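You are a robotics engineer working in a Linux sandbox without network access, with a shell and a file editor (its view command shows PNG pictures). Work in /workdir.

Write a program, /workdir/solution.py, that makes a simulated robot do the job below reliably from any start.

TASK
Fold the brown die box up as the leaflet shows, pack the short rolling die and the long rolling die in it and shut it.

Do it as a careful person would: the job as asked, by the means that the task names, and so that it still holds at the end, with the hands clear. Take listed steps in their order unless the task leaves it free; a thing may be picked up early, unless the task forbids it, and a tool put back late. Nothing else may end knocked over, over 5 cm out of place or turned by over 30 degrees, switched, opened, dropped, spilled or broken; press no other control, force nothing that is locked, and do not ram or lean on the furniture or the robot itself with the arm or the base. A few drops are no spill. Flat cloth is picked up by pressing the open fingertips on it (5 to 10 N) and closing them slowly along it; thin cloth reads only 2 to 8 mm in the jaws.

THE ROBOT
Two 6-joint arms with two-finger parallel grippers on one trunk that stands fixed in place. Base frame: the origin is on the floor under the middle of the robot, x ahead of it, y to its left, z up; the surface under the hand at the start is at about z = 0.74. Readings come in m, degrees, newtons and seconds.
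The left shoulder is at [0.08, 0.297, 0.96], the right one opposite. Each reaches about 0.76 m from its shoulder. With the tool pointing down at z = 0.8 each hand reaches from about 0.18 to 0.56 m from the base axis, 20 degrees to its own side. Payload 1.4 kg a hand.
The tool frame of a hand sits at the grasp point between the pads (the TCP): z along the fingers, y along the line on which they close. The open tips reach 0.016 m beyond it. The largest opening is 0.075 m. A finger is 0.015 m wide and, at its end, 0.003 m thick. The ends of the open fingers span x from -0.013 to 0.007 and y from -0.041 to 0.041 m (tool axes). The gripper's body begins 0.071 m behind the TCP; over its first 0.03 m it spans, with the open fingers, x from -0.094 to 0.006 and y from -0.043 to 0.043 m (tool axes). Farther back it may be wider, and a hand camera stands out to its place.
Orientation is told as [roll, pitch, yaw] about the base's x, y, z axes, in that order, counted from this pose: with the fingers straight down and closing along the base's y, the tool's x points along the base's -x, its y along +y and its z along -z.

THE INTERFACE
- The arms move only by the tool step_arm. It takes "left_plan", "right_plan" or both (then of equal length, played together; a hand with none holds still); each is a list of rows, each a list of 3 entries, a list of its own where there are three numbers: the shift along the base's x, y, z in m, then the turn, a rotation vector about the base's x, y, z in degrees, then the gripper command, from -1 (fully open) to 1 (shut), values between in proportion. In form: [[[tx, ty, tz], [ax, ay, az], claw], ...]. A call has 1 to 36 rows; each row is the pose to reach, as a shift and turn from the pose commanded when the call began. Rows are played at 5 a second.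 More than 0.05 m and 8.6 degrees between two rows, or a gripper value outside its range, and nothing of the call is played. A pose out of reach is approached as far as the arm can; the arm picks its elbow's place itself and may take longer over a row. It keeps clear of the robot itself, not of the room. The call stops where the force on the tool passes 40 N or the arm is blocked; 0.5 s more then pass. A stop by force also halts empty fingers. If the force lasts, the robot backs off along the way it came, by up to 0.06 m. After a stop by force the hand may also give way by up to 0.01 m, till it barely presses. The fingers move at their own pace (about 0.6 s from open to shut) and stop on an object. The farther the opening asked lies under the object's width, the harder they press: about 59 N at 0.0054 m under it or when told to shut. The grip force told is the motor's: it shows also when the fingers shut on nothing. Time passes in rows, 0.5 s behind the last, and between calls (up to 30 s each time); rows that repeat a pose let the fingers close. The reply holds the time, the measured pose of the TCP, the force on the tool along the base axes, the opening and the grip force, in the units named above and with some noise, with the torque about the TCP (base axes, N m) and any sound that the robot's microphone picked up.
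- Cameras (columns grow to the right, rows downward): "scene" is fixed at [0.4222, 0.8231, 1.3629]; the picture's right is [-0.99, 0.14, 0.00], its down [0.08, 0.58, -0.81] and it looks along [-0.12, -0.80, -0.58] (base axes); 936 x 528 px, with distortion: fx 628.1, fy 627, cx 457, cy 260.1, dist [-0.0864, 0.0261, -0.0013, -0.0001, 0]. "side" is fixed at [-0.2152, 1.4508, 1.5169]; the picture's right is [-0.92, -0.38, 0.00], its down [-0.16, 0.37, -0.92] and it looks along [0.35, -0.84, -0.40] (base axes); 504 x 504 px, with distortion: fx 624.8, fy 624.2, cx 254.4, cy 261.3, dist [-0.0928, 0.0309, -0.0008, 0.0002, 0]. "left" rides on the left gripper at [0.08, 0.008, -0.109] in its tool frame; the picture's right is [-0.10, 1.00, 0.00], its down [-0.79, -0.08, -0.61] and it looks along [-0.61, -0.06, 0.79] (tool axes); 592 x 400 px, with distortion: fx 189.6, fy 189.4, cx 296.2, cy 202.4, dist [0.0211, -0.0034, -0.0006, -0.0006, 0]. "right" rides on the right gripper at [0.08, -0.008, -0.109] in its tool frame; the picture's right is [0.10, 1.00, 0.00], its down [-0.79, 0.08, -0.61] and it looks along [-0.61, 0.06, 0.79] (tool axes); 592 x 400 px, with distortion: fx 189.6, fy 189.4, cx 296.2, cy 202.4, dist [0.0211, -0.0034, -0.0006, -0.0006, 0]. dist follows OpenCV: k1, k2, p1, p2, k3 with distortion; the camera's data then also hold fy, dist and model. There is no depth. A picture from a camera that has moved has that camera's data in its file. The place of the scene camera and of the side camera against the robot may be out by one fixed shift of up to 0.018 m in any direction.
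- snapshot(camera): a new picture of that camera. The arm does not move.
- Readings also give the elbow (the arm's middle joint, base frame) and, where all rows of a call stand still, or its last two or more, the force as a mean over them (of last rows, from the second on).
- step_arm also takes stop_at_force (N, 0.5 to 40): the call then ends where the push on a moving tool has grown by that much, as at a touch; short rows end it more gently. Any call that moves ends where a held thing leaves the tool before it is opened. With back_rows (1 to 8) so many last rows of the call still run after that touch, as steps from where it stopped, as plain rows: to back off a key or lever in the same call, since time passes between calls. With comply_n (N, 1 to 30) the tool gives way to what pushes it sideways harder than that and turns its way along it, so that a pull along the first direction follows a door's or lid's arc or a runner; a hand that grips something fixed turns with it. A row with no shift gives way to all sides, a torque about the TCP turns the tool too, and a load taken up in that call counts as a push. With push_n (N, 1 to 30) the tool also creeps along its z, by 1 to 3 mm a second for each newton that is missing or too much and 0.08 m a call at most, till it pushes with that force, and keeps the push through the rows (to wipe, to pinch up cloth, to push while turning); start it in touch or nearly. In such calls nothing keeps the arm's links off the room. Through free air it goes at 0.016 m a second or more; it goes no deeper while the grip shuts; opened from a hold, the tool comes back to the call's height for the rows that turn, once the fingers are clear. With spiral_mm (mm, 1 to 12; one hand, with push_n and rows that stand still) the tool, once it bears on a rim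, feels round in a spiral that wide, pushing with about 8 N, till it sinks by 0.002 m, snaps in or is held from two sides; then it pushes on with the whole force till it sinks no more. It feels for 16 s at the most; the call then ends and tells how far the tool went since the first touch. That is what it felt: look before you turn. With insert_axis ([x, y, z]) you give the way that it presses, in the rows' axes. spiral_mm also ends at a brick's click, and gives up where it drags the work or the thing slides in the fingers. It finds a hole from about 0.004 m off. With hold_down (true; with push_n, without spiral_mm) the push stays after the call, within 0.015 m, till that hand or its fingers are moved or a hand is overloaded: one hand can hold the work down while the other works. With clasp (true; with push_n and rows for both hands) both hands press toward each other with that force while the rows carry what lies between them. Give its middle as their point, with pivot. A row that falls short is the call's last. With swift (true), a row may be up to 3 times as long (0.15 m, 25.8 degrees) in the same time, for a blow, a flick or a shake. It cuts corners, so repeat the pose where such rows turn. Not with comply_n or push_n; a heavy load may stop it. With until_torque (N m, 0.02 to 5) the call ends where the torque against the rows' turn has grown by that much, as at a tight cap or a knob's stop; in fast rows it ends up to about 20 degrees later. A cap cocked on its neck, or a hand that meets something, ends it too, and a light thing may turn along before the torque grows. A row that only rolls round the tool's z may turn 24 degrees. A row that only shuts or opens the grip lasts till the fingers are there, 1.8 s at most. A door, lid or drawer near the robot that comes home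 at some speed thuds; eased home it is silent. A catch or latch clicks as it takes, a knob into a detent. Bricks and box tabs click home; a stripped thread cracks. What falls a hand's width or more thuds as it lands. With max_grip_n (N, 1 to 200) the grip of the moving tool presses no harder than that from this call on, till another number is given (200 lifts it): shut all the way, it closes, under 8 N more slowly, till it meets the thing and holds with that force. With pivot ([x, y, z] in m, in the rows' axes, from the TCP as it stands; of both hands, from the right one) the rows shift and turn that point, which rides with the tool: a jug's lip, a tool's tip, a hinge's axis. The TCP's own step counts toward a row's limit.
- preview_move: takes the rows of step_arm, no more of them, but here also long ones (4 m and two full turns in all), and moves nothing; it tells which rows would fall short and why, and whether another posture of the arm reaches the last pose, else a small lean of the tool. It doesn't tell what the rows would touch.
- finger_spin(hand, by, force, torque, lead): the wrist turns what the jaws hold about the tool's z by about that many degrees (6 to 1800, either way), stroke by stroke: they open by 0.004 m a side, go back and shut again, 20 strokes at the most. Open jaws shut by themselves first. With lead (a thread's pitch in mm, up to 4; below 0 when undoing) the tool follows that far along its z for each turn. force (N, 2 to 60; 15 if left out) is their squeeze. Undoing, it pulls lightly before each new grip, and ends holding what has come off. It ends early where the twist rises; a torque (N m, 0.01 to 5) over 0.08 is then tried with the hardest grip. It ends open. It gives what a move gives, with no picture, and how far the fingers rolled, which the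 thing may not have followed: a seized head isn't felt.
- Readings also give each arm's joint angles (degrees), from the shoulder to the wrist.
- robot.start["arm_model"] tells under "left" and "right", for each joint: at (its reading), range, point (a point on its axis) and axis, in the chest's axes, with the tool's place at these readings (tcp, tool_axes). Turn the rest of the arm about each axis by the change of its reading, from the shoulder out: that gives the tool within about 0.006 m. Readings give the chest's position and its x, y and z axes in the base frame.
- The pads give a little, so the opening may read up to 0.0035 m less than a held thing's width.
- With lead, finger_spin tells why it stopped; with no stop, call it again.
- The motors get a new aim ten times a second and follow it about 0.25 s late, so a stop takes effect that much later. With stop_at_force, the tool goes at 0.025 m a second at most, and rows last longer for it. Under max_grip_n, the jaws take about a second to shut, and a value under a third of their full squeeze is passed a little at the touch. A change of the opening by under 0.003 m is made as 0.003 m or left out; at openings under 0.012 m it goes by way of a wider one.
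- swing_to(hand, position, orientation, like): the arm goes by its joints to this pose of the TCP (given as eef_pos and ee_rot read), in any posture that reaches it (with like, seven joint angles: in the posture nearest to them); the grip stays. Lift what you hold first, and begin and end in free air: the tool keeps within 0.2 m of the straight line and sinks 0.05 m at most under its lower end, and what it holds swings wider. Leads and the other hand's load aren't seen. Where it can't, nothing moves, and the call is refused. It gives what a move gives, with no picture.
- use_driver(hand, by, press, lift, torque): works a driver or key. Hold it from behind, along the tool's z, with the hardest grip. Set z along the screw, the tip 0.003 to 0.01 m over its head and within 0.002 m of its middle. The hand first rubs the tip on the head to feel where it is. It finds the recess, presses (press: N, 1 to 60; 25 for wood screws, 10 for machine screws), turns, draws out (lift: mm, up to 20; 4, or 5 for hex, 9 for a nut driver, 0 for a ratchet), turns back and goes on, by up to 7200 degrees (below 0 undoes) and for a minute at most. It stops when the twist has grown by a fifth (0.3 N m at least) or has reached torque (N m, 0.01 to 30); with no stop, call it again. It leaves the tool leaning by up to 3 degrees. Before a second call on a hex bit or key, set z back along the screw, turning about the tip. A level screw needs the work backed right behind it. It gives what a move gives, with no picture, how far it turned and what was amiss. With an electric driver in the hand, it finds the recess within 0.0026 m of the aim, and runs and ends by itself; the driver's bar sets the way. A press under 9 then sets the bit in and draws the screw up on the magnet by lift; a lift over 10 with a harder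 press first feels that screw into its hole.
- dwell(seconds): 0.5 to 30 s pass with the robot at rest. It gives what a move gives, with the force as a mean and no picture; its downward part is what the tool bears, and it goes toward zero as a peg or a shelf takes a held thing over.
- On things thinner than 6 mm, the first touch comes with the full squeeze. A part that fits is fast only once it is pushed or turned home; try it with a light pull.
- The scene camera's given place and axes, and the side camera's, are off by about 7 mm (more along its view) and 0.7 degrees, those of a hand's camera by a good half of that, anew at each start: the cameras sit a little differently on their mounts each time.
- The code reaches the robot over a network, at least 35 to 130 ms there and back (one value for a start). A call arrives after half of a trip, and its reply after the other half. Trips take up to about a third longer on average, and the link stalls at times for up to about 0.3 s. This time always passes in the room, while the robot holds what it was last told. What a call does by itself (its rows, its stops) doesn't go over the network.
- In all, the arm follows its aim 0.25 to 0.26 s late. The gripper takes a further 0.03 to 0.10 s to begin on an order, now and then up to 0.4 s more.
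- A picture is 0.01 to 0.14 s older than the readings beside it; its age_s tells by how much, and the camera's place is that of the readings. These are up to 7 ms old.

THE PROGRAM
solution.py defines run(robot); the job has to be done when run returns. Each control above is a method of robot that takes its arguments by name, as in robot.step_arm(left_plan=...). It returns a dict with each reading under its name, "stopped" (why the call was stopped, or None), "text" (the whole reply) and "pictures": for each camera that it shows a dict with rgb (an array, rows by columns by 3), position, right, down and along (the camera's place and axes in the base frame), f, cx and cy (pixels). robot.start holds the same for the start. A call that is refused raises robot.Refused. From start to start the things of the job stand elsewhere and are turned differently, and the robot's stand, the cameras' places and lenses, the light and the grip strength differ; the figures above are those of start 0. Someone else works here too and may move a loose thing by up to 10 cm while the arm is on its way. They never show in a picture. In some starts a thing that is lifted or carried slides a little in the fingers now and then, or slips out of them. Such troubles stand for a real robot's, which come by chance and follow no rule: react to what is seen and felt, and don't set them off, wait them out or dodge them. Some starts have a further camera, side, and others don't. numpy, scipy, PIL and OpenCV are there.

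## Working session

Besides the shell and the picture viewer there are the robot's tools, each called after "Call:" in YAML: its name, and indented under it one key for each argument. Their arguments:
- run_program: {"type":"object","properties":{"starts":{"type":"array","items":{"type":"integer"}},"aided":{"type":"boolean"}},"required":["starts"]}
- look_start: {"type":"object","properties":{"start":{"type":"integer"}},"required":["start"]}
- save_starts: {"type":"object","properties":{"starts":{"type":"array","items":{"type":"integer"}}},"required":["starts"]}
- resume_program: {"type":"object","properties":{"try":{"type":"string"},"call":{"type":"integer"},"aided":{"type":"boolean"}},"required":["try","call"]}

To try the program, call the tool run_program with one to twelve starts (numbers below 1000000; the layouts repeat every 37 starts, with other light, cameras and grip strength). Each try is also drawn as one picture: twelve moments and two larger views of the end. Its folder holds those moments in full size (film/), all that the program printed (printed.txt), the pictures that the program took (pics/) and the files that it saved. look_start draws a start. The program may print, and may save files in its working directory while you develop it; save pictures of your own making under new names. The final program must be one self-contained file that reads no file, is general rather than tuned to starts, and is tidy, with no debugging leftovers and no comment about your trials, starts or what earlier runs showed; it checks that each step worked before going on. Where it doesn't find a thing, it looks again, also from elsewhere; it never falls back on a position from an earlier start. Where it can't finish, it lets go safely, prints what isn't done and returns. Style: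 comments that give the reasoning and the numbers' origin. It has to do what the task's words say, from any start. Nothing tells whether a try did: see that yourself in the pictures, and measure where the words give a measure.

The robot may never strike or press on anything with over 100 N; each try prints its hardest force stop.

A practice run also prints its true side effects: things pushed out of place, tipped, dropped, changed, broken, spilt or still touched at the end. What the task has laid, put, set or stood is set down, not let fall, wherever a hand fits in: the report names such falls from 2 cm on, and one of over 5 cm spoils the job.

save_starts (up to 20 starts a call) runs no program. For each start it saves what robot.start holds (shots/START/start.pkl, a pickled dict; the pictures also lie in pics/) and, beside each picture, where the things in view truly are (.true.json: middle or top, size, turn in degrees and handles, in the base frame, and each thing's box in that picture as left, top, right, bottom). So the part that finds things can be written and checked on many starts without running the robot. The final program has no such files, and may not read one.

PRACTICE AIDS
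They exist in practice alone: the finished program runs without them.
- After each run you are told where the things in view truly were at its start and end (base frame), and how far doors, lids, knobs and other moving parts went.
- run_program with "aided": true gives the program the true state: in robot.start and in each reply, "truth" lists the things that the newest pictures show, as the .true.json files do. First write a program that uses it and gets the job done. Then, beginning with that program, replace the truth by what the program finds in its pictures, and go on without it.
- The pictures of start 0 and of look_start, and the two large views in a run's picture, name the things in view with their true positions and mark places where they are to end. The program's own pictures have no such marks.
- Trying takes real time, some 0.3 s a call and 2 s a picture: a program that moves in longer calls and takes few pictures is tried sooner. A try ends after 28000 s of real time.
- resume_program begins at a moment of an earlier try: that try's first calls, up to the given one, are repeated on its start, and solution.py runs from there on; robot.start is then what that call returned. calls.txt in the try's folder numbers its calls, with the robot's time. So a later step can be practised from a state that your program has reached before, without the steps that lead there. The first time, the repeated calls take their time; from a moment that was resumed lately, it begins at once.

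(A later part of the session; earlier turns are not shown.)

```bash
cd /workdir && cat src/70_fold.py
```

```text
# ------------------------------------------------------------------- folding

# A crease springs back to about 0.6 of the angle that it is held at, and takes some 2.5 s to set. So a panel
# that is to stand at 90 degrees is folded to about 150 and held there. A wall's crease resists with 0.2 N m.

class Folding(Preparing):
    """The leaflet's steps. Most are worked in the bench's y-z plane, where `spoke` gives a panel's way."""

    def prise(self, arm, hold, name, foot, length, end):
        """Get a flat panel off the table from this arm's side while the other hand presses at `hold()`. Its crease
        lies `foot` from the middle of the base; it is lifted to the angle `end` and comes to rest at about 20."""
        k, holder, r = arm.side, self.other(arm), length - 1

        def edge(angle, r, inward=0.0, lift=0.0, gap=32):
            """The outer finger's pad against the cut edge."""
            return self.bench.aim(vec(0, k * foot, 0) + r * spoke(k, angle), rpy(-12 * k), gap, k,
                                  lift * spoke(k, angle + 90) - inward * spoke(k, angle))

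        self.approach(lambda: [(holder, up(hold(), 80)), (arm, up(edge(0, r + 40, gap=OPEN), 80))], bent=[name])
        self.press(holder, hold())
        held = holder.aim
        # The holding hand takes up what friction on the table may not.
        braced = held._replace(force=held.force + self.bench.R @ vec(0, 4.5 * k, 0))
        for _ in range(4):
            if self.angle(name) > 12:
                return
            # No finger gets under card that lies flat. But a pad that is pressed against the edge with 10 N lifts
            # it by friction. The tip first feels for the table, so that it meets the edge at its full height.
            # If the edge slips off, it stays raised a little, and that gives the next go a better hold.
            self.move((arm, up(edge(0, r + 13), 20)))
            self.move((arm, edge(0, r + 12), edge(0, r + 12, 1, -4), edge(0, r, 3.5, -3), edge(0, r, 10, -2)),
                      (holder, braced), step=4)
            self.move((arm, *[edge(a, r, np.interp(a, [25, 52], [10, 5.3]), min(4, 0.21 * a))
                              for a in np.linspace(0, end, 14)[1:]]), step=8)
            self.wait(4)
            self.move((arm, edge(34, r, 2), up(edge(0, r + 13), 30), up(edge(0, r + 17, gap=0), 33)),
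                      (holder, held), step=6)
            self.note({name: 22})
            self.look(arm, bent=[name])
        expect(self.angle(name) > 12, "the card does not come off the table")

    def fold_side(self, arm):
        """A side stops at 142 degrees, where its ears meet the front and back walls, and springs back to 83."""
        k, name = arm.side, SIDES[int(arm.side * cos(self.box.state["yaw"]) < 0)]

        def behind(angle, share=0.0, r=43):
            """Shut fingertips on the outer face, with a share of the 3.5 N that bend the crease from there."""
            point = vec(0, k * (HALF_V + 4 * sin(angle)), CARD / 2 - 2 * cos(angle)) + r * spoke(k, angle)
            return self.bench.aim(point, rpy(-k * np.interp(angle, [30, 90], [40, 25])),
                                  force=3.5 * share * spoke(k, angle + 90))

        self.prise(arm, lambda: self.pressing(0, -30 * k, rpy(25 * k)), name, HALF_V, WALL, 45)
        low = min(self.angle(name) / 3, 8)
        self.move((arm, up(behind(low, r=68), 25)))
        self.move((arm, behind(low, r=66), behind(low + 1), *[behind(a, (a - 8) / 32) for a in range(16, 41, 8)],
                   *[behind(a, 1) for a in range(46, 149, 6)]), step=6)
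        self.wait(8)
        self.move((arm, *[behind(a, np.interp(a, [89, 148], [0, 0.85])) for a in np.linspace(143, 67, 8)],
                   up(behind(59, r=63), 40)), step=8)
        self.note({name: 83})
        self.release()
        self.look(*self.arms, bent=[name])
        expect(self.angle(name) > 72, "it springs back to %.0f degrees" % self.angle(name))

    def swivel(self, goal):
        """Take the tray by one of its sides to where its front wall lies under the right hand."""
        for _ in range(3):
            swing = wrap(goal.yaw - self.box.state["yaw"])
            if apart(self.box.frame, goal) < 20 and abs(swing) < 8:
                return
            arm = self.right if abs(self.box.state["yaw"] % 360 - 180) > 80 else self.left
            self.release()
            self.withdraw(self.other(arm))
            self.clamp_side(arm)
            self.carry(goal)
            self.release()
            self.look(arm)
        raise Trouble("the tray does not get to its stand")

    def hold_tray(self):
        """The left hand presses the tray down, leaning out of the right wrist's way."""
        def hold(y):
            return self.pressing(-5, y, rpy(-30, -8, 20), 18)

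        if self.holder is None:
            self.approach(lambda: [(self.left, up(hold(60), 110))])
            self.move((self.left, up(hold(35), 70)))
            self.press(self.left, hold(35))

    def fold_ear(self, arm, far):
        """The right hand folds the front ears, the left one the back ears; far is 1 for the far one, else -1.
        One finger sweeps the ear round its upright crease. It starts low, with its tip leading, or it would tip
        the side over and jam the ear on the wall below. Toward the end the other finger backs the side."""
        k, side = arm.side, "right" if far > 0 else "left"
        name = side + (" front ear" if arm is self.right else " back ear")

        def view():
            return [(arm, self.bench.aim((0, 90 * k, 120), rpy(0, -30, -90 * k), OPEN))]

        def at(angle, push=0.0, above=0):
            along, outward = vec(-far * sin(angle), k * cos(angle), 0), vec(far * cos(angle), k * sin(angle), 0)
            r, height, tilt = (np.interp(angle, [40, 70], ends) for ends in ((42, 36), (18, 28), (9, 0)))
            point = r * along + 1.5 * outward + vec(far * np.interp(angle, [70, 110], [6, 0]), 5.4 * k, height + above)
            return foot.aim(point, rot("y", far * tilt) @ rpy(0, -40, -90 * k),
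                            np.interp(angle, [40, 70, 95, 125], [0, 50, 50, 1.5 - far * point[0]]), -k * far,
                            -push * outward * vec(np.interp(angle, [95, 125], [1, 0]), 1, 0))

        if arm is self.right:
            self.swivel(STANDS[name])
            self.withdraw(*[arm] * (self.holder is None))
            self.hold_tray()
        else:
            self.clamp_front()
            self.carry(STANDS[name])
        self.approach(view, bent=[name])
        if self.angle(name) > 72:
            return
        foot = self.bench.at((far * HALF_V, k * WALL, CARD / 2), rot("y", far * (90 - self.angle(side + " side"))))
        self.travel((arm, at(-25, above=60)), height=75)
        self.move((arm, at(-25), *[at(a, np.interp(a, [0, 20, 90], [0, 3, 2])) for a in np.linspace(-15, 152, 24)]),
                  step=6)
        self.wait(6)
        self.move((arm, *[at(a) for a in np.linspace(142, 70, 8)], *[up(drawn(at(70), 8), h) for h in (0, 45)]), step=8)
        self.note({name: 86})
        self.approach(view, bent=[name])
        expect(self.angle(name) > 72, "the %s stands at only %.0f degrees" % (name, self.angle(name)))

    def prise_front(self):
        """The left hand holds the front wall down from between the ears, so that it is the inner wall that rises."""
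        self.swivel(BENCH)
        self.withdraw(self.right)
        self.release()
        self.prise(self.right, lambda: self.pressing(0, -HALF_U - 18, rpy(0, -43, -90), 15),
                   "top", HALF_U + WALL, 56, 52)
        self.release()

    def on_front(self, front, curl, r):
        """A point of the card that far beyond the front wall's top crease, for these angles of wall and crease."""
        return vec(-5, -HALF_U, CARD / 2) + WALL * spoke(-1, front) + r * spoke(-1, front + curl)

    def outer_pad(self, point, tilt, gap, force=(0, 0, 0)):
        return self.bench.aim(point, rpy(tilt), gap, -1, force)

    def curl_front(self):
        """Break in the crease at the top of the front wall; once the wall stands, a push on a straight inner wall
        would only bend both over. The next crease, 7 mm further on, may be the weaker one, so the fingers splint it:
        their tips reach 4 mm across it."""
        arm, seen = self.right, (self.angle("front"), self.angle("top"))

        def point(front, curl, r):
            """The hand comes from the robot's side, where nothing stands."""
            return self.on_front(front, curl, r) - vec(0.5 * r, 0, 0)

        def below(front, curl, r):
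            """The open fingers astride the card, the outer one 10 mm from it."""
            return self.outer_pad(point(front, curl, r) + 10 * spoke(-1, front + curl - 90),
                                  90 - max(front + curl, 36), np.interp(r, [0, 40], [20, 45]))

        def at(front, curl, r=2.5, lift=0.0, gap=0):
            """A lift comes with a push toward the wall's foot, so that the tray does not tip."""
            return self.bench.aim(point(front, curl, r), rpy(90 - front - curl), gap,
                                  force=lift * spoke(-1, front + 90) - max(lift, 0) / 2 * spoke(-1, front))

        def lift(curls, r):
            """Held at 53 degrees, the wall comes to rest at 30, well off the table."""
            self.move((arm, *[at(*angles, r, 4) for angles in np.linspace((8, curls[0]), (53, curls[1]), 7)]), step=6)
            self.wait(5)
            self.check_grip(arm)
            self.move((arm, at(42, curls[1], r, 1), at(31, curls[1], r), at(31, curls[1], r, gap=24)), step=8)
            self.note({"front": 31, "top": curls[1]})

        # The pads would stick if they had to slide in under the card, so it is first lifted by its end.
        self.move((arm, below(*seen, 75)))
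        self.clamp(arm, below(*seen, 40), at(seen[0] + 4, max(seen[1], 32 - seen[0]), 33, 1, 8), step=6)
        lift((30, 7), 33)
        self.move((arm, at(31, 7, 6, gap=24)), step=6)
        self.strive((arm, at(31, 7, gap=24), -self.bench.R @ spoke(-1, 38), -4, 4))
        self.clamp(arm, arm.aim)
        self.move((arm, *[at(np.interp(a, [30, 90], [31, 0]), a, lift=np.interp(a, [30, 90], [0, -6]))
                          for a in np.linspace(20, 116, 15)]), step=6)
        self.wait(7)
        self.move((arm, at(0, 95, lift=-2), at(0, 70)), step=6)
        lift((68, 60), 2.5)
        self.move((arm, below(31, 64, 25)), step=8)

    def roll_front(self):
        """Raise the front wall against the ears, and roll the inner wall over them."""
        arm, foot = self.right, self.on_front(0, 0, -WALL)

        def behind(angle, r, tilt, gap, push=0.0):
            """The outer finger behind the wall; the inner wall stays between the fingers."""
            return self.outer_pad(foot + r * spoke(-1, angle) + 2 * spoke(-1, angle - 90), tilt, gap,
                                  push * spoke(-1, angle + 90))

        def roll(curl):
            """The inner finger comes over the inner wall's edge and draws it down, bending the two creases above
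            it by so much together; the first takes most of that. The outer finger stays well below the wall's top."""
            point = (self.on_front(89, min(0.85 * curl, 90), 6.8) + CARD / 2 * spoke(-1, curl)
                     + np.interp(curl, [45, 100], [32, 39]) * spoke(-1, 89 + curl))
            width = point[1] + HALF_U + 2
            tilt = max(0, heading((width, point[2] - np.interp(curl, [80, 105], [38, 28]))))
            force = 0, np.interp(curl, [60, 100], [2.5, 1.5]), -np.interp(curl, [55, 70, 90, 120, 140], [0, 5, 8, 8, 5])
            return self.bench.aim(point, rpy(tilt), width / cos(tilt), 1, force)

        if self.angle("front") < 41:
            # The fingers open late, so as to pass over the ears.
            entry, low, gaps = [behind(39, 75, 20, 50), behind(15, 75, 40, 45)], 16, [40, 73]
        else:
            # The wall has been up before, and has sprung back half way.
            entry, low, gaps = [behind(48, 80, 25, 73), behind(33, 70, 40, 73)], 35, [73, 73]
        sweep = [behind(a, 44, np.interp(a, [60, 87], [40, 56]), np.interp(a, [20, 50], gaps),
                        np.interp(a - low, [4, 29], [0, 4])) for a in np.linspace(low, 87, 12)]
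        self.move((arm, *entry, *sweep), step=6)
        self.note({"front": 51, "top": 52, "inner": 0})
        self.move((arm, *[roll(curl) for curl in np.linspace(42, 111, 13)]), step=5)
        self.note({"inner": 30})
        # The sides lean outward a little, so the ears' corners stand above the wall. If the inner wall gets to lie
        # on them, friction holds them there until it slopes by some 30 degrees, which takes up to 25 N.
        if arm.where().p[2] > arm.aim.p[2] + 5:
            expect(self.strive((arm, arm.aim, vec(0, 0, -1), 0, 19), tries=5)[0] < 6, "the inner wall jams on the ears")
        self.move((arm, *[roll(curl) for curl in np.linspace(117, 140, 5)]), step=5)
        self.note({"top": 56, "inner": 60})

    def lock_front(self):
        """Pinch the inner wall's tabs into their slots."""
        arm, foot = self.right, self.on_front(0, 0, -WALL)

        def pinch(height, gap, lift=0.0, push=0.0):
            return self.outer_pad(foot + vec(0, -2, height), 0, gap, (0, push, lift))

        def ease():
            """Without a limit, a hard grip would spring wide open."""
            self.move((arm, *[up(arm.aim, 0)._replace(gap=15)] * 2), max_grip_n=8)

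        # The tabs come over their slots when the wall is pinched near its foot and not pressed down.
        self.move((arm, pinch(14.5, 34, -4, 1.5), pinch(8.5, 24, -6), pinch(3.5, 22, -9), pinch(5.5, 22),
                   pinch(6.5, 14, 1), pinch(6.5, 0, 1), pinch(6.5, 0, 1)), step=4)
        self.wait(1)
        self.check_grip(arm, 3 * CARD)
        ease()
        for grip in 10, 7, 12, 7, 10, 14, 7, 10:
            if self.locked():
                break
            self.move((arm, pinch(30, 16)), step=6)
            self.move((arm, *[pinch(30, 0)] * 5), max_grip_n=grip)
            # Under a light grip the pads slide down the wall, and the inner one drags the tabs home. They fit their
            # slots only with the three plies just touching, and a grip often comes out much harder than its limit.
            if arm.grip < 30 and arm.gap < 3 * CARD + 2 and not self.locked():
                self.move((arm, pinch(30, 0, -14), pinch(6.5, 0, -21)), step=3)
                self.move((arm, pinch(6.5, 0)), step=6)
            ease()
        self.move((arm, arm.aim._replace(gap=30), pinch(78, 30)), step=8, max_grip_n=200)

    def locked(self):
        """Each of the two tabs clicks as it goes home, and nothing else does."""
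        return self.heard.count("click") >= 2

    def raise_front(self):
        if not self.locked():
            self.swivel(BENCH)
            self.approach(lambda: [(self.right, self.outer_pad(vec(-5, -HALF_U - 110, 112), 20, OPEN))], height=110,
                          bent=[("front", "top")] + ["inner"] * (self.angle("front") > 41))
            self.hold_tray()
            if self.angle("front") < 20 or self.angle("top") + self.angle("inner") < 45:
                self.curl_front()
            self.roll_front()
            self.lock_front()
        expect(self.locked(), "the tabs have not clicked home")
        self.note({"front": 90, "top": 84, "inner": 96, "left front ear": 90, "right front ear": 90,
                   "left side": 89, "right side": 89})

    def hold_at(self, stand, bent):
        """The right hand holds the box for a fold of the lid's. If it has let go, a try has failed, and what is
        known of these creases is in doubt."""
        if self.holder is None:
            self.look_round(bent)
        self.clamp_front()
        self.carry(STANDS[stand])

    def behind_back(self, angle, r, push=0.0, tilt=56):
        """Shut fingertips on the outside of the back wall, or of what hangs on it."""
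        point = vec(-5, HALF_U, CARD / 2) + r * spoke(1, angle) + 3 * spoke(1, angle - 90)
        return self.bench.aim(point, rpy(-tilt), force=push * spoke(1, angle + 90))

    def raise_back(self):
        """The back wall stands up against its ears, and springs half way back. Only a push near its foot
        bends its own crease rather than the lid's."""
        arm, at, bent = self.left, self.behind_back, [("back", "lid")]
        self.hold_at("back", bent)
        self.approach(lambda: [(arm, up(at(3, 235), 60))], height=self.overhead(), bent=bent)
        # The right hand tips the box, so that a finger gets under.
        level = self.right.aim
        tipped = swung(level, self.bench.world((0, -58, 0)), 7 * self.bench.R[:, 0])
        self.move((self.right, tipped), (arm, at(3, 225)), step=6)
        if self.angle("back") + self.angle("lid") + self.angle("flap") < 35:
            # The fingertips lift the flap over the gripper's body and go down again to the wall, whichever of the
            # two creases has given.
            self.move((arm, at(3, 178), at(14, 175, 1), at(30, 175, 1, 62), at(45, 160, 1.3, 72), at(61, 118, 1.7, 72),
                       at(52, 89, 1, 70), at(36, 68, 0, 63), at(24, 50)), step=12)
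        else:
            self.move((arm, at(8, 110), at(12, 62), at(24, 50)), step=10)
        self.move((arm, at(35, 47, 3), at(45, 45, 4), *[at(a, 45, 5) for a in (55, 65, 75, 82, 88)]),
                  (self.right, level, level._replace(force=level.force + 3 * self.bench.R[:, 1])), step=6)
        self.wait(7)
        self.move((arm, at(75, 45, 3), at(55, 45), at(30, 60), at(20, 120), at(25, 230)), (self.right, level), step=14)
        # The lid is left straight or, if its crease is the weaker one, at about 23 degrees.
        self.note({"back": 45, "lid": 11})
        self.approach(lambda: [(arm, arm.lookout)], bent=bent)
        expect(self.angle("back") > 32, "the back wall stands at only %.0f degrees" % self.angle("back"))

    def fold_wing(self, side):
        """The left hand clamps the wing from the flap's end and rolls it over."""
        arm, k, name = self.left, SIDE[side], side + " wing"
        bent = [("back", "lid"), name]

        def at(angle, gap=0, out=0, low=0.0, w=0):
            """`low` straightens the lid, so that the wrist can roll far enough."""
            box = self.box.but({name: angle, "back": np.interp(low, [0, 1], [self.angle("back"), 42]),
                                "lid": np.interp(low, [0, 1], [self.angle("lid"), 6])})
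            return drawn(box.grip(name, (174, 97 * k, w), 180 + 20 * k, k, gap), out)

        self.hold_at(name, bent)
        self.approach(lambda: [(arm, at(32, 55, 55, w=-10))], height=200, bent=bent)
        start = max(32, self.angle(name))
        self.move((arm, at(start, 55, 55, w=-10), at(start, 55, w=-10)), step=12)
        self.clamp(arm, at(start))
        # At 154 degrees the finger is wedged between wing and lid. A wing has to end at 87 or more to get
        # past the box's side, so it is given the time to set fully.
        self.move((arm, *[at(a, low=(a - start) / 50) for a in np.linspace(start + 8, 154, 11)]), step=10)
        self.wait(13)
        self.check_grip(arm)
        self.move((arm, *[at(a, low=1) for a in np.linspace(144, 92, 5)], at(92, 30, low=1), at(92, 30, 70, 1)),
                  step=10)
        self.note({name: 90, "back": 40, "lid": 12})
        self.look(arm, bent=bent)
        expect(self.angle(name) > 78, "the %s stands at only %.0f degrees" % (name, self.angle(name)))

    def fold_flap(self):
        """The left hand clamps the flap by its end. To roll it over, the wrist needs the lid brought low."""
        arm, bent = self.left, [("back", "lid"), "flap"]

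        def at(back, lid, flap, gap=0, out=0):
            return self.box.but({"back": back, "lid": lid, "flap": flap}).grip("flap", (232 + out, 0, 0), 180, -1, gap)

        def angles():
            return self.angle("back"), self.angle("lid"), self.angle("flap")

        self.hold_at("flap", bent)
        self.approach(lambda: [(arm, at(*angles(), OPEN, 60))], height=220, bent=bent)
        back, lid, flap = angles()
        self.clamp(arm, at(back, lid, flap, 40, 60), at(back, lid, flap, 40))
        self.move((arm, *[at(np.interp(t, [0, 0.77], [back, 2]), np.interp(t, [0, 0.77], [lid, 12]),
                             flap + t * (110 - flap)) for t in np.linspace(0.1, 1, 10)]), step=10)
        self.wait(5)
        self.check_grip(arm)
        self.move((arm, at(16, 16, 64), at(16, 16, 64, 30), at(16, 16, 64, 30, 50)), step=10)
        self.note({"back": 16, "lid": 16, "flap": 64})
        self.look(arm, bent=bent)
        expect(self.angle("flap") > 48, "the flap stands at only %.0f degrees" % self.angle("flap"))
```

```bash
cd /workdir && cat src/80_job.py
```

```text
# --------------------------------------------------------- packing, shutting

class Job(Folding):

    def stands_at(self, goal):
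        return apart(self.box.frame, goal) < 40 and abs(wrap(goal.yaw - self.box.state["yaw"])) < 10

    def stand(self, goal):
        """Leave the open box standing there."""
        if self.holder is not None or not self.stands_at(goal):
            self.withdraw(*[self.left] * (self.holder is None))
            self.clamp_front()
            self.carry(goal)
            self.release()

    def pack(self, index):
        """Lay a die in the box, along the front wall: the short one at the back, the long one at the front,
        with room for the fingers beside them and for the wings and the flap to come in."""
        die, (u, v) = self.dies[index], ((22, -15), (-19, -12))[index]
        if self.contains(die):
            return
        # A die that slips must not fall far or onto the sloping lid. So it travels low, to the front wall or,
        # with the lid turned out of the left hand's way, to the far side.
        stand, gate = (STANDS["right wing"], (40, -165)) if die.state["y"] > 0 else (BENCH, (-125, v))
        self.stand(stand)
        arm, lean = self.pick(die)
        if lean < 0:
            # Over the box the wrist cannot lean that way.
            self.put_aside(die, arm, lean)
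            arm, lean = self.pick(die)

        def at(u, v, height):
            # The die weighs about 2.5 N.
            aim = self.box.frame.aim((u, v, height), rpy(0, -lean, -90))
            return arm.raised(aim, 0)._replace(force=vec(0, 0, 2.5 * (height > 10)))

        clearance = distance_from(cells(self.box.solids()))
        low = min(clearance(row.p) for row in arm.route(at(*gate, 35), 35)) > 55
        self.travel((arm, at(*gate, 35 if low else 90)), height=35 if low else self.overhead())
        self.check_grip(arm, Die.WIDTH + 0.5)
        self.approach(lambda: [(arm, at(u, v, 85))], height=85)
        self.check_grip(arm, Die.WIDTH + 0.5)
        self.move((arm, at(u, v, 65), at(u, v, 16)), step=8)
        self.lay(arm, at(u, v, CARD + 6))
        laid = die.at(self.box.frame.sub(u, v, 90))
        self.travel((arm, arm.raised(self.box.frame.aim((0, -30, 100), rpy(0, 0, -90), OPEN), 0)), height=75)
        picture = self.eyes.take(arm)
        steel = 1 - picture.spread_out(picture.card, CARD + Die.HEIGHT)[cells(laid.solids()) > 0].mean()
        expect(steel > 0.4, "the die is not seen in the box")
        die.state = laid.state

    @staticmethod
    def along_lid(back, lid, r):
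        """A point of the lid that far from its hinge."""
        return vec(0, HALF_U, CARD / 2) + WALL * spoke(1, back) + r * spoke(1, back + lid)

    def on_lid(self, back, lid, push=0.0, off=0.0, ahead=0.0):
        """Shut fingertips on the lid's outside, a little beyond its middle."""
        angle = back + lid
        return self.bench.aim(self.along_lid(back, lid, 62) + (3.5 + off) * spoke(1, angle - 90),
                              rpy(-np.interp(angle, [35, 90, 145, 180], [62, 55, 52, 42])),
                              force=push * spoke(1, angle + 90) + ahead * spoke(1, angle))

    def lid_to(self, lid, most, ahead):
        """A move for `strive`. The push ahead keeps the back wall upright."""
        return self.left, self.on_lid(89.5, lid, ahead=ahead), self.bench.R @ spoke(1, 180 + lid), 2, most

    def tuck_flap(self):
        """The left hand brings the lid down; the right one first backs the box, then tucks the flap in."""
        pusher, helper, bench, on_lid = self.left, self.right, self.bench, self.on_lid

        def on_flap(flap, off=0.0, down=0.0):
            """Shut fingertips against the flap's tip, with the lid at 55 degrees."""
            point = self.along_lid(90, 55, 102.8) + 44 * spoke(1, 145 + flap) - vec(0, 5 + off, 10)
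            return bench.aim(point, rpy(np.interp(flap, [70, 110], [0, 15])), force=(0, 0, -down))

        def backing(off=0.0, push=0.0):
            return bench.aim((0, -HALF_U - 4.5 - off, 44), rpy(35), force=(0, push, 0))

        back, lid, flap = self.angle("back"), self.angle("lid"), self.angle("flap")
        near = on_lid(back, lid, off=12)
        self.travel((helper, backing(15)), height=90)
        self.travel((pusher, near._replace(p=near.p + bench.R @ vec(0, 70, 0))), height=120)
        self.move((pusher, near), (helper, backing()), step=10)
        self.move((pusher, on_lid(back, lid), on_lid(back + 8, lid + 5, 2), on_lid(72, lid + 12, 2.3)), step=6)
        self.move((pusher, on_lid(82, lid + 15, 2.4), on_lid(88, 35, 2.6, 1)), (helper, backing(0, 1)), step=6)
        self.move((pusher, on_lid(89, 45, 2.6, 1)), step=6)
        # At 55 degrees the wings are inside the sides and the flap's tip is still above the front wall.
        expect(self.strive(self.lid_to(55, 8, 1))[0] < 5, "a wing catches on the box's side")
        self.wait(3)
        before = on_flap(flap, 15)
        below = backing()._replace(p=before.p + bench.R @ vec(0, -10, -15))
        self.move((helper, backing(10), below, before, on_flap(flap)), step=10)
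        for angle in 75, 90, 102, 112:
            tuck = on_flap(angle, down=np.interp(angle, [75, 100], [2, 0]))
            self.strive(self.lid_to(55, 12, 3), (helper, tuck, bench.R[:, 1], 2, 9))
        for angle in 62, 68, 73:
            short = self.strive(self.lid_to(angle, 20, 3))[0]
        expect(short < 5, "the flap catches on the front wall")
        loose = up(helper.aim, 0)
        self.move((helper, *[loose._replace(p=loose.p + bench.R @ step) for step in (vec(0, -15, 3), vec(0, -70, 30))]),
                  (pusher, on_lid(90, 74, 4, ahead=1)), step=8)

    def shut(self):
        arm, bent = self.left, [("back", "lid"), "flap"]

        def view():
            return [(self.right, self.box.frame.aim((-90, 0, 110), rpy(20, 0, -90), OPEN))]

        self.withdraw(arm)
        self.approach(view, bent=bent)
        if self.angle("back") + self.angle("lid") < 120 and not self.stands_at(BENCH):
            self.stand(BENCH)
            self.approach(view, bent=bent)
        # Without the flap in the box, the back wall and the lid spring much further open than this.
        if self.angle("back") + self.angle("lid") < 155:
            self.tuck_flap()
        else:
            self.withdraw(self.right)
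            self.travel((arm, self.on_lid(90, 74, off=20)), height=120)
        for angle in 82, 90:
            self.strive(self.lid_to(angle, 14, 0))
        self.wait(12)
        self.move((arm, self.on_lid(90, 90), self.on_lid(90, 90, off=90)), step=8)
        self.wait(8)
        self.note({"back": 89, "lid": 90, "flap": 89})
        self.look_round(bent)
        expect(self.angle("back") + self.angle("lid") > 172, "the lid does not stay shut")

    def steps(self):
        return [("find the blank and the dies", self.take_stock),
                ("move the short die aside", partial(self.clear_away, 0)),
                ("move the long die aside", partial(self.clear_away, 1)),
                ("lay the blank straight", self.straighten),
                ("fold up the first side", partial(self.fold_side, self.left)),
                ("fold up the second side", partial(self.fold_side, self.right)),
                ("fold in the far front ear", partial(self.fold_ear, self.right, 1)),
                ("fold in the near front ear", partial(self.fold_ear, self.right, -1)),
                ("lift the inner wall", self.prise_front),
                ("raise and lock the front wall", self.raise_front),
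                ("fold in the far back ear", partial(self.fold_ear, self.left, 1)),
                ("fold in the near back ear", partial(self.fold_ear, self.left, -1)),
                ("raise the back wall", self.raise_back),
                ("fold the left wing", partial(self.fold_wing, "left")),
                ("fold the right wing", partial(self.fold_wing, "right")),
                ("fold the flap", self.fold_flap),
                ("stand the lid up", self.raise_back),
                ("pack the short die", partial(self.pack, 0)),
                ("pack the long die", partial(self.pack, 1)),
                ("shut the lid", self.shut),
                ("clear the hands", partial(self.withdraw, *self.arms))]

    def work(self, steps):
        """Each step gets four tries; gives the steps that are left undone."""
        for i, (what, step) in enumerate(steps):
            for _ in range(4):
                try:
                    step()
                    if any(arm.lost for arm in self.arms):
                        self.back_off()
                    break
                except Trouble as trouble:
                    print("Could not %s: %s." % (what, trouble))
                    self.back_off()
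            else:
                return [what for what, _ in steps[i:]]
        return []


def run(robot):
    job = Job(robot)
    undone = job.work(job.steps())
    print("Not done: " + ", ".join(undone) + "." if undone else "The box is folded, packed and shut.")
```

```bash
cd /workdir && cat src/00_head.py src/10_base.py
```

```text
"""Folds the die box from its flat blank, packs both rolling dies and shuts the lid.

Lengths are in mm, angles in degrees, forces in N. The arms are soft and their readings are off, so the flat
blank first serves as a target to calibrate them. From then on each move is an aim for the fingertips together
with the force that they are to exert. A model of the box is laid on new pictures before and after each fold;
a step that has not worked is tried again from what is then seen.
"""
import copy
import itertools
import re
from collections import namedtuple
from functools import partial

import cv2
import numpy as np
from scipy.ndimage import map_coordinates
from scipy.optimize import least_squares
from scipy.spatial.transform import Rotation

TABLE = 740.0
SIDE = {"left": 1, "right": -1}


class Trouble(Exception):
    """A step did not work."""


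def expect(condition, otherwise):
    if not condition:
        raise Trouble(otherwise)
# ------------------------------------------------------------------ geometry

def sin(a):
    return np.sin(np.radians(a))


def cos(a):
    return np.cos(np.radians(a))


def heading(v):
    return np.degrees(np.arctan2(v[1], v[0]))


def wrap(a):
    return (a + 180) % 360 - 180


def vec(*a):
    return np.array(a, float)


def apart(a, b):
    return np.linalg.norm(a.p - b.p)


def angle_between(a, b):
    return np.linalg.norm(rotvec(b.R @ a.R.T))


def turn(rotvec):
    return Rotation.from_rotvec(rotvec, degrees=True).as_matrix()


def rot(axis, a):
    c, s = cos(a), sin(a)
    return np.array({"x": [[1, 0, 0], [0, c, -s], [0, s, c]],
                     "y": [[c, 0, s], [0, 1, 0], [-s, 0, c]],
                     "z": [[c, -s, 0], [s, c, 0], [0, 0, 1]]}[axis])


def rotvec(R):
    return Rotation.from_matrix(R).as_rotvec(degrees=True)


def rpy(roll=0, pitch=0, yaw=0):
    """Tool axes for the robot's roll, pitch and yaw (all zero: fingers down)."""
    return rot("z", yaw) @ rot("y", pitch) @ rot("x", roll) @ np.diag([-1.0, 1, -1])


# An aim for one hand: the point midway between the fingertips, the tool axes,
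# the opening, and the force that the fingers are to exert there.
Aim = namedtuple("Aim", "p R gap force")
TIP = vec(-3, 0, 16)    # that point in the tool frame
OPEN = 75.0


class Pose:
    """An origin and axes in the room."""

    def __init__(self, p, R):
        self.p, self.R = p, R

    def world(self, local):
        return self.p + np.asarray(local, float) @ self.R.T

    def local(self, world):
        return (world - self.p) @ self.R

    def at(self, point, R=np.eye(3)):
        return Pose(self.world(point), self.R @ R)

    def aim(self, point, R, gap=0.0, finger=0, force=(0, 0, 0)):
        """Put the middle (finger 0) or the pad's end of one finger (+1, -1) at a local point."""
        R = self.R @ R
        return Aim(self.world(point) - R[:, 1] * finger * gap / 2, R, gap, self.R @ force)

    def ride(self, aim, other):
        """Where the aim gets to if it is fixed to this pose and the pose moves to the other."""
        return aim._replace(p=other.world(self.local(aim.p)), R=other.R @ self.R.T @ aim.R)


class Frame(Pose):
    """A place and heading on the table; z counts from the table top."""

    def __init__(self, x, y, yaw):
        super().__init__(vec(x, y, TABLE), rot("z", yaw))
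        self.yaw = yaw

    def sub(self, u, v, yaw):
        return Frame(*self.world((u, v, 0))[:2], self.yaw + yaw)

    def toward(self, other, steps):
        return [Frame(*(self.p + t * (other.p - self.p))[:2], self.yaw + t * wrap(other.yaw - self.yaw))
                for t in np.linspace(0, 1, steps)]


ROOM = Frame(0, 0, 0)


def up(aim, height):
    """The aim lifted, and without force."""
    return aim._replace(p=aim.p + vec(0, 0, height), force=np.zeros(3))


def drawn(aim, length):
    """The aim drawn back along the fingers, and without force."""
    return aim._replace(p=aim.p - length * aim.R[:, 2], force=np.zeros(3))


def swung(aim, pivot, rotation):
    R = turn(rotation)
    return aim._replace(p=pivot + R @ (aim.p - pivot), R=R @ aim.R)


def between(a, b, t):
    return Aim(a.p + t * (b.p - a.p), turn(t * rotvec(b.R @ a.R.T)) @ a.R,
               a.gap + t * (b.gap - a.gap), a.force + t * (b.force - a.force))


# ---------------------------------------------------------------------- arms

# Link lengths as robot.start["arm_model"] gives them.
BASE, SHOULDER, UPPER, FORE, WRIST = vec(60, 300, 960), 20, 264, vec(245, 0, 60), 74
HAND = vec(44, 0, 166.3)    # TCP from the wrist centre, tool axes
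TRUNK = vec(160, 855)       # x of its front and z of its top, as the pictures show them
LIMITS = np.array([[-150, -88, 16, -88, -88, -118], [150, 118, 175, 88, 88, 118]], float)
# Joint stiffness (N m / rad) and the lag that friction leaves (degrees), from
# comparing commands with readings.
STIFFNESS = vec(80, 80, 80, 10, 10, 10)
LAG = vec(0.4, 0.95, 0.65, 0.7, 0.6, 0.45)
# What lies behind the motors, from comparing readings with pictures of the blank: play in degrees,
# flex as a share of the motors' own give, and the wrist's sag under the hand's weight.
PLAY, FLEX = 0.09, 0.13


def sag(q):
    return vec(0, 0, 0, 0.75 * sin(q[1] + q[2] + q[3]), 0, 0)


def chain(side, q):
    """Points on the six joint axes, the axes, the TCP and the tool axes."""
    p, A = BASE * [1, side, 1], np.eye(3)
    points, axes = [], []
    links = vec(0, 0, 0), vec(SHOULDER, 0, 0), vec(0, 0, UPPER), FORE, vec(WRIST, 0, 0), vec(0, 0, 0)
    for link, axis, angle in zip(links, "zyyyzx", q - vec(0, 0, 90, 0, 0, 0)):
        p = p + A @ link
        points.append(p)
        axes.append(A[:, "xyz".index(axis)])
        A = A @ rot(axis, angle)
    R = A @ rot("y", 90)
    return np.array(points), np.array(axes), p + R @ HAND, R


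def joints(side, tcp, R):
    """Joint angles for a pose, elbow up; beyond the reach the elbow comes out past its limits."""
    x, z = R[:, 0], R[:, 2]
    w = tcp - R @ HAND - BASE * [1, side, 1]
    q1 = heading(w)
    out, across = rot("z", q1)[:, :2].T
    d = vec(z @ out, z[2])
    q5 = heading((np.hypot(*d), z @ across))
    d /= np.hypot(*d)
    r, h = vec(w @ out - SHOULDER, w[2]) - WRIST * d
    fore = np.linalg.norm(FORE)
    c = np.clip((r * r + h * h - UPPER ** 2 - fore ** 2) / (2 * UPPER * fore), -1, 1)
    bend = np.degrees(np.arccos(c))
    q2 = heading((h, r)) - heading((UPPER + fore * c, fore * sin(bend)))
    q3 = bend + heading(FORE[::2])
    q4 = wrap(90 - heading(d) - q2 - q3)
    x0 = np.cross(across, d[0] * out + vec(0, 0, d[1]))
    return vec(q1, q2, q3, q4, q5, heading((x0 @ x, np.cross(x0, x) @ z)))


class Arm:
    """One arm, with what is known of the gap between its readings and the truth."""

    def __init__(self, name, start):
        self.name, self.side = name, SIDE[name]
        self.zero = np.zeros(6)     # true joint angles less the read ones
        self.shift = np.zeros(3)    # of the whole arm
        self.nudge = np.zeros(3)    # what the last close look added to that shift
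        self.read(start)
        self.stay()
        self.command = self.measured()
        self.lost = False           # whether a stop has left the commanded pose in doubt
        self.base = BASE * [1, self.side, 1]
        self.rest = ROOM.aim((280, 370 * self.side, 200), rpy(0, 0, 20 * self.side), OPEN)
        self.lookout = ROOM.aim((360, 265 * self.side, 240), rpy(-28 * self.side, -5), OPEN)
        # The camera on the hand as it is told, in tool axes; the fingertips' error in its picture; its skew.
        picture = Picture(start["pictures"][name])
        self.mount = (picture.p - self.tcp) @ self.R, self.R.T @ picture.C
        self.tip_errors, self.skew = [], np.zeros(3)

    def measured(self):
        """The pose as it is read; the opening is one that keeps hold of whatever the hand grips."""
        return Aim(self.tcp, self.R, 0 if self.grip > 3 else min(self.gap, OPEN), np.zeros(3))

    def stay(self):
        """Aim at where the hand is, without force."""
        self.drift, self.give = np.zeros(6), np.zeros(6)
        self.q_aim, self.aim = self.q, self.where()._replace(gap=self.measured().gap)

    def read(self, reading):
        self.tcp = 1000 * np.array(reading[self.name + "_eef_pos"])
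        self.R = rpy(*reading[self.name + "_ee_rot"])
        self.gap, self.grip = 1000 * reading[self.name + "_finger_gap"], reading[self.name + "_gripper_force"]
        self.q = joints(self.side, self.tcp, self.R)

    def forward(self, q):
        _, _, p, R = chain(self.side, q + self.zero + sag(q))
        return p + self.shift + self.nudge + R @ TIP, R

    def renew(self):
        """After the calibration has changed, the same joint angles mean another aim."""
        self.aim = Aim(*self.forward(self.q_aim), self.aim.gap, self.aim.force)

    def settled(self, q):
        """Read joint angles, less the play and the flex that the motors do not see."""
        return q - PLAY * self.drift - FLEX * self.give

    def where(self):
        return Aim(*self.forward(self.settled(self.q)), min(self.gap, OPEN), np.zeros(3))

    def camera(self, q):
        p, R = self.forward(q)
        R = R @ turn(self.skew)
        error = np.median(self.tip_errors, axis=0) if self.tip_errors else 0
        return p + R @ (self.mount[0] + error - TIP), R @ self.mount[1]

    def inverse(self, aim, margin=0):
        q = joints(self.side, aim.p - self.shift - self.nudge - aim.R @ TIP, aim.R)
        q = q - self.zero - sag(q)
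        return q if (q > LIMITS[0] + margin).all() and (q < LIMITS[1] - margin).all() else None

    def suits(self, aim, margin=6):
        """Whether the aim is in reach with some degrees to spare, and keeps the camera, the wrist's motor
        and the gripper's body 30 mm off the trunk."""
        q = self.inverse(aim, margin)
        if q is None:
            return False
        points, axes, tcp, R = chain(self.side, q)
        parts = vec(tcp + R @ self.mount[0], points[4] + 68 * axes[4], tcp + R @ vec(-70, 0, -86))
        return (np.linalg.norm(np.maximum(parts[:, ::2] - TRUNK, 0), axis=1) - (22, 32, 45) > 30).all()

    def lead(self, aim):
        """The pose to command: each joint is led by its friction and by the give under the wanted force."""
        q = self.inverse(aim)
        self.drift = np.clip(self.drift + (q - self.q_aim) / 0.12, -1, 1)
        self.q_aim, self.aim = q, aim
        points, axes, _, _ = chain(self.side, q + self.zero)
        self.give = np.degrees(np.cross(axes, aim.p - self.shift - points) @ aim.force / 1000 / STIFFNESS)
        p, R = chain(self.side, q + self.drift * (LAG + PLAY) + (1 + FLEX) * self.give)[2:]
        return Aim(p, R, aim.gap, aim.force)

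    def compliance(self, way):
        """How far the tips give this way, in mm for each newton."""
        points, axes, _, _ = chain(self.side, self.q + self.zero)
        levers = np.cross(axes, self.aim.p - self.shift - points) @ way
        return (1 + FLEX) * (levers ** 2 / STIFFNESS).sum() / 1000

    def path(self, aims, step):
        """Rows along straight lines through the aims, at most `step` mm apart."""
        rows, a = [], self.aim
        for b in aims:
            n = max(apart(a, b) / step, angle_between(a, b) / min(7, step),
                    np.linalg.norm(b.force - a.force) / 2, abs(b.gap - a.gap) / (3 * step), 1)
            n = int(np.ceil(n - 0.01))
            rows += [between(a, b, (i + 1) / n) for i in range(n)]
            a = b
        return rows

    def tipped(self, aim, tips, test):
        """The aim with the tool tipped outward or inward by the least of these angles that passes the test."""
        across = rot("z", heading(aim.p - self.base))[:, 1]
        for tip in sorted(tips, key=abs):
            trial = aim._replace(R=turn(-tip * across) @ aim.R)
            if test(trial):
                return trial
        raise Trouble("the %s hand does not reach %s" % (self.name, aim.p.round()))

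    def reached(self, aim):
        """The wrist's zero may be 8 degrees off, which can put an aim just beyond its range."""
        return self.tipped(aim, range(-12, 13), lambda trial: self.inverse(trial, 2) is not None)

    def raised(self, aim, height):
        """The aim lifted to at least this height, with the tool tipped as far as it takes."""
        high = up(aim, max(0, TABLE + height - aim.p[2]))
        return self.tipped(high, range(-40, 60, 4), partial(self.suits, margin=4))

    def route(self, goal, height):
        """Rows to the goal: straight up to `height`, across joint by joint, so always in reach, and straight down.
        The arm draws in early and stretches late, lest it sweep what stands on the table out there."""
        rise, fall = ([self.raised(a, h) for h in np.linspace(a.p[2] - TABLE, height, 5)] for a in (self.aim, goal))
        q0, q1 = self.inverse(rise[-1]), self.inverse(fall[-1])
        n = int(max(apart(rise[-1], fall[-1]) / 35, np.linalg.norm(q1 - q0) / 7)) + 1
        r0, r1 = (np.linalg.norm((aims[-1].p - self.base)[:2]) for aims in (rise, fall))
        early = np.clip((r0 - r1) / 200, -1, 1) * vec(-1, 1, 1, 1, 0, 0)
        across = [self.raised(Aim(*self.forward(q0 + (t + early * t * (1 - t)) * (q1 - q0)), goal.gap, None), height)
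                  for t in np.arange(1, n + 1) / n]
        ends = [aims[1:] if aims[0].p[2] < TABLE + height else [] for aims in (rise, fall)]
        return self.path(ends[0] + across + ends[1][-2::-1] + [goal], 40)


class Robot:
    """The two arms behind the robot's calls."""

    def __init__(self, link):
        self.link = link
        self.left, self.right = Arm("left", link.start), Arm("right", link.start)
        self.arms = self.left, self.right
        self.reply, self.heard = link.start, ""

    def other(self, arm):
        return self.left if arm is self.right else self.right

    def call(self, control, **arguments):
        try:
            self.reply = getattr(self.link, control)(**arguments)
        except self.link.Refused as refusal:
            raise Trouble(refusal) from refusal
        for arm in self.arms:
            arm.read(self.reply)
        self.heard += str(self.reply.get("heard") or "")

    def play(self, rows, **options):
        """Play the rows of one arm or of both; the shorter list rests on its last row."""
        rows = {arm: [arm.reached(aim) for aim in aims] for arm, aims in rows.items()}
        todo = [[arm.lead(rows[arm][min(i, len(rows[arm]) - 1)]) if arm in rows else arm.command for arm in self.arms]
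                for i in range(max(map(len, rows.values())))]
        try:
            while todo:
                # A row may be 50 mm and 8.6 degrees long, and a call 36 rows.
                steps = [[arm.command for arm in self.arms]]
                for row in todo:
                    pairs = list(zip(steps[-1], row))
                    n = 1 + int(max(max(apart(a, b) / 49, angle_between(a, b) / 8.5) for a, b in pairs))
                    steps += [[between(a, b, k / n) for a, b in pairs] for k in range(1, n)] + [row]
                plans = {arm: poses for arm, poses in zip(self.arms, zip(*steps[1:37]))
                         if arm in rows or apart(poses[-1], arm.command) > 0.01}
                todo = steps[1 + self.send(plans, options):]
        except Trouble:
            for arm in self.arms:
                if arm in rows or arm.lost:
                    arm.stay()
            raise

    def send(self, plans, options):
        """Gives the number of rows that are done."""
        before = [arm.measured() for arm in self.arms]
        self.call("step_arm", **options, **{
            arm.name + "_plan": [[((p - arm.command.p) / 1000).tolist(), rotvec(R @ arm.command.R.T).tolist(),
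                                  float(np.clip(1 - 2 * gap / OPEN, -1, 1))] for p, R, gap, _ in poses]
            for arm, poses in plans.items()})
        stop = self.reply["stopped"] or next((key for key in self.reply if "out of reach" in key), None)
        if not stop:
            for arm, poses in plans.items():
                arm.command = poses[-1]
            return len(poses)
        # A stop sets each hand's commanded pose to where the hand was then, which is known only for one at rest.
        for arm, pose in zip(self.arms, before):
            arm.command, arm.lost = arm.measured() if arm in plans else pose, True
        # Springy card passes for a thing that is held and lost. Where a grip matters, it is checked afterward.
        row = re.search(r"row (\d+).*left the tool", stop)
        expect(row, stop)
        return max(int(row.group(1)) - 1, 1)

    def move(self, *moves, step=25, **options):
        """moves: (arm, aim, aim, ...) for one arm or for both."""
        self.play({arm: arm.path(aims, step) for arm, *aims in moves}, **options)

    def travel(self, *moves, height=90):
        """moves: (arm, goal) for one arm or for both."""
        self.play({arm: arm.route(goal, height) for arm, goal in moves})
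        for arm, _ in moves:
            # A quick move may overshoot; the next one is led from where the joints have stuck.
            arm.q_aim = arm.settled(arm.q)

    def regain(self, arm):
        """Rows count from the commanded pose, which a stop leaves unknown; a swing sets it anew."""
        position, orientation = vec(300, 370 * arm.side, TABLE + 220), [0, 0, 20 * arm.side]
        self.call("swing_to", hand=arm.name, position=(position / 1000).tolist(), orientation=orientation,
                  like=list(self.link.start[arm.name + "_joint angles"]))
        arm.stay()
        arm.command, arm.lost = arm.measured()._replace(p=position, R=rpy(*orientation)), False

    def strive(self, *moves, tries=3):
        """moves: (arm, aim, way, least, most). The arms are soft, so each one's push along its way is raised or
        eased, between least and most newtons, until its tips are at the aim. Gives how far each falls short."""
        pushes = [(arm.aim.force - aim.force) @ way for arm, aim, way, _, _ in moves]
        for _ in range(tries):
            pushes = [np.clip(push, *move[3:]) for push, move in zip(pushes, moves)]
            self.move(*[(arm, aim._replace(force=aim.force + push * way))
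                        for push, (arm, aim, way, _, _) in zip(pushes, moves)], step=6)
            short = [(aim.p - arm.where().p) @ way for arm, aim, way, _, _ in moves]
            if max(map(abs, short)) < 1.5:
                break
            pushes = [push + miss / arm.compliance(way)
                      for push, miss, (arm, _, way, _, _) in zip(pushes, short, moves)]
        return short

    def wait(self, seconds):
        self.call("dwell", seconds=seconds)
```

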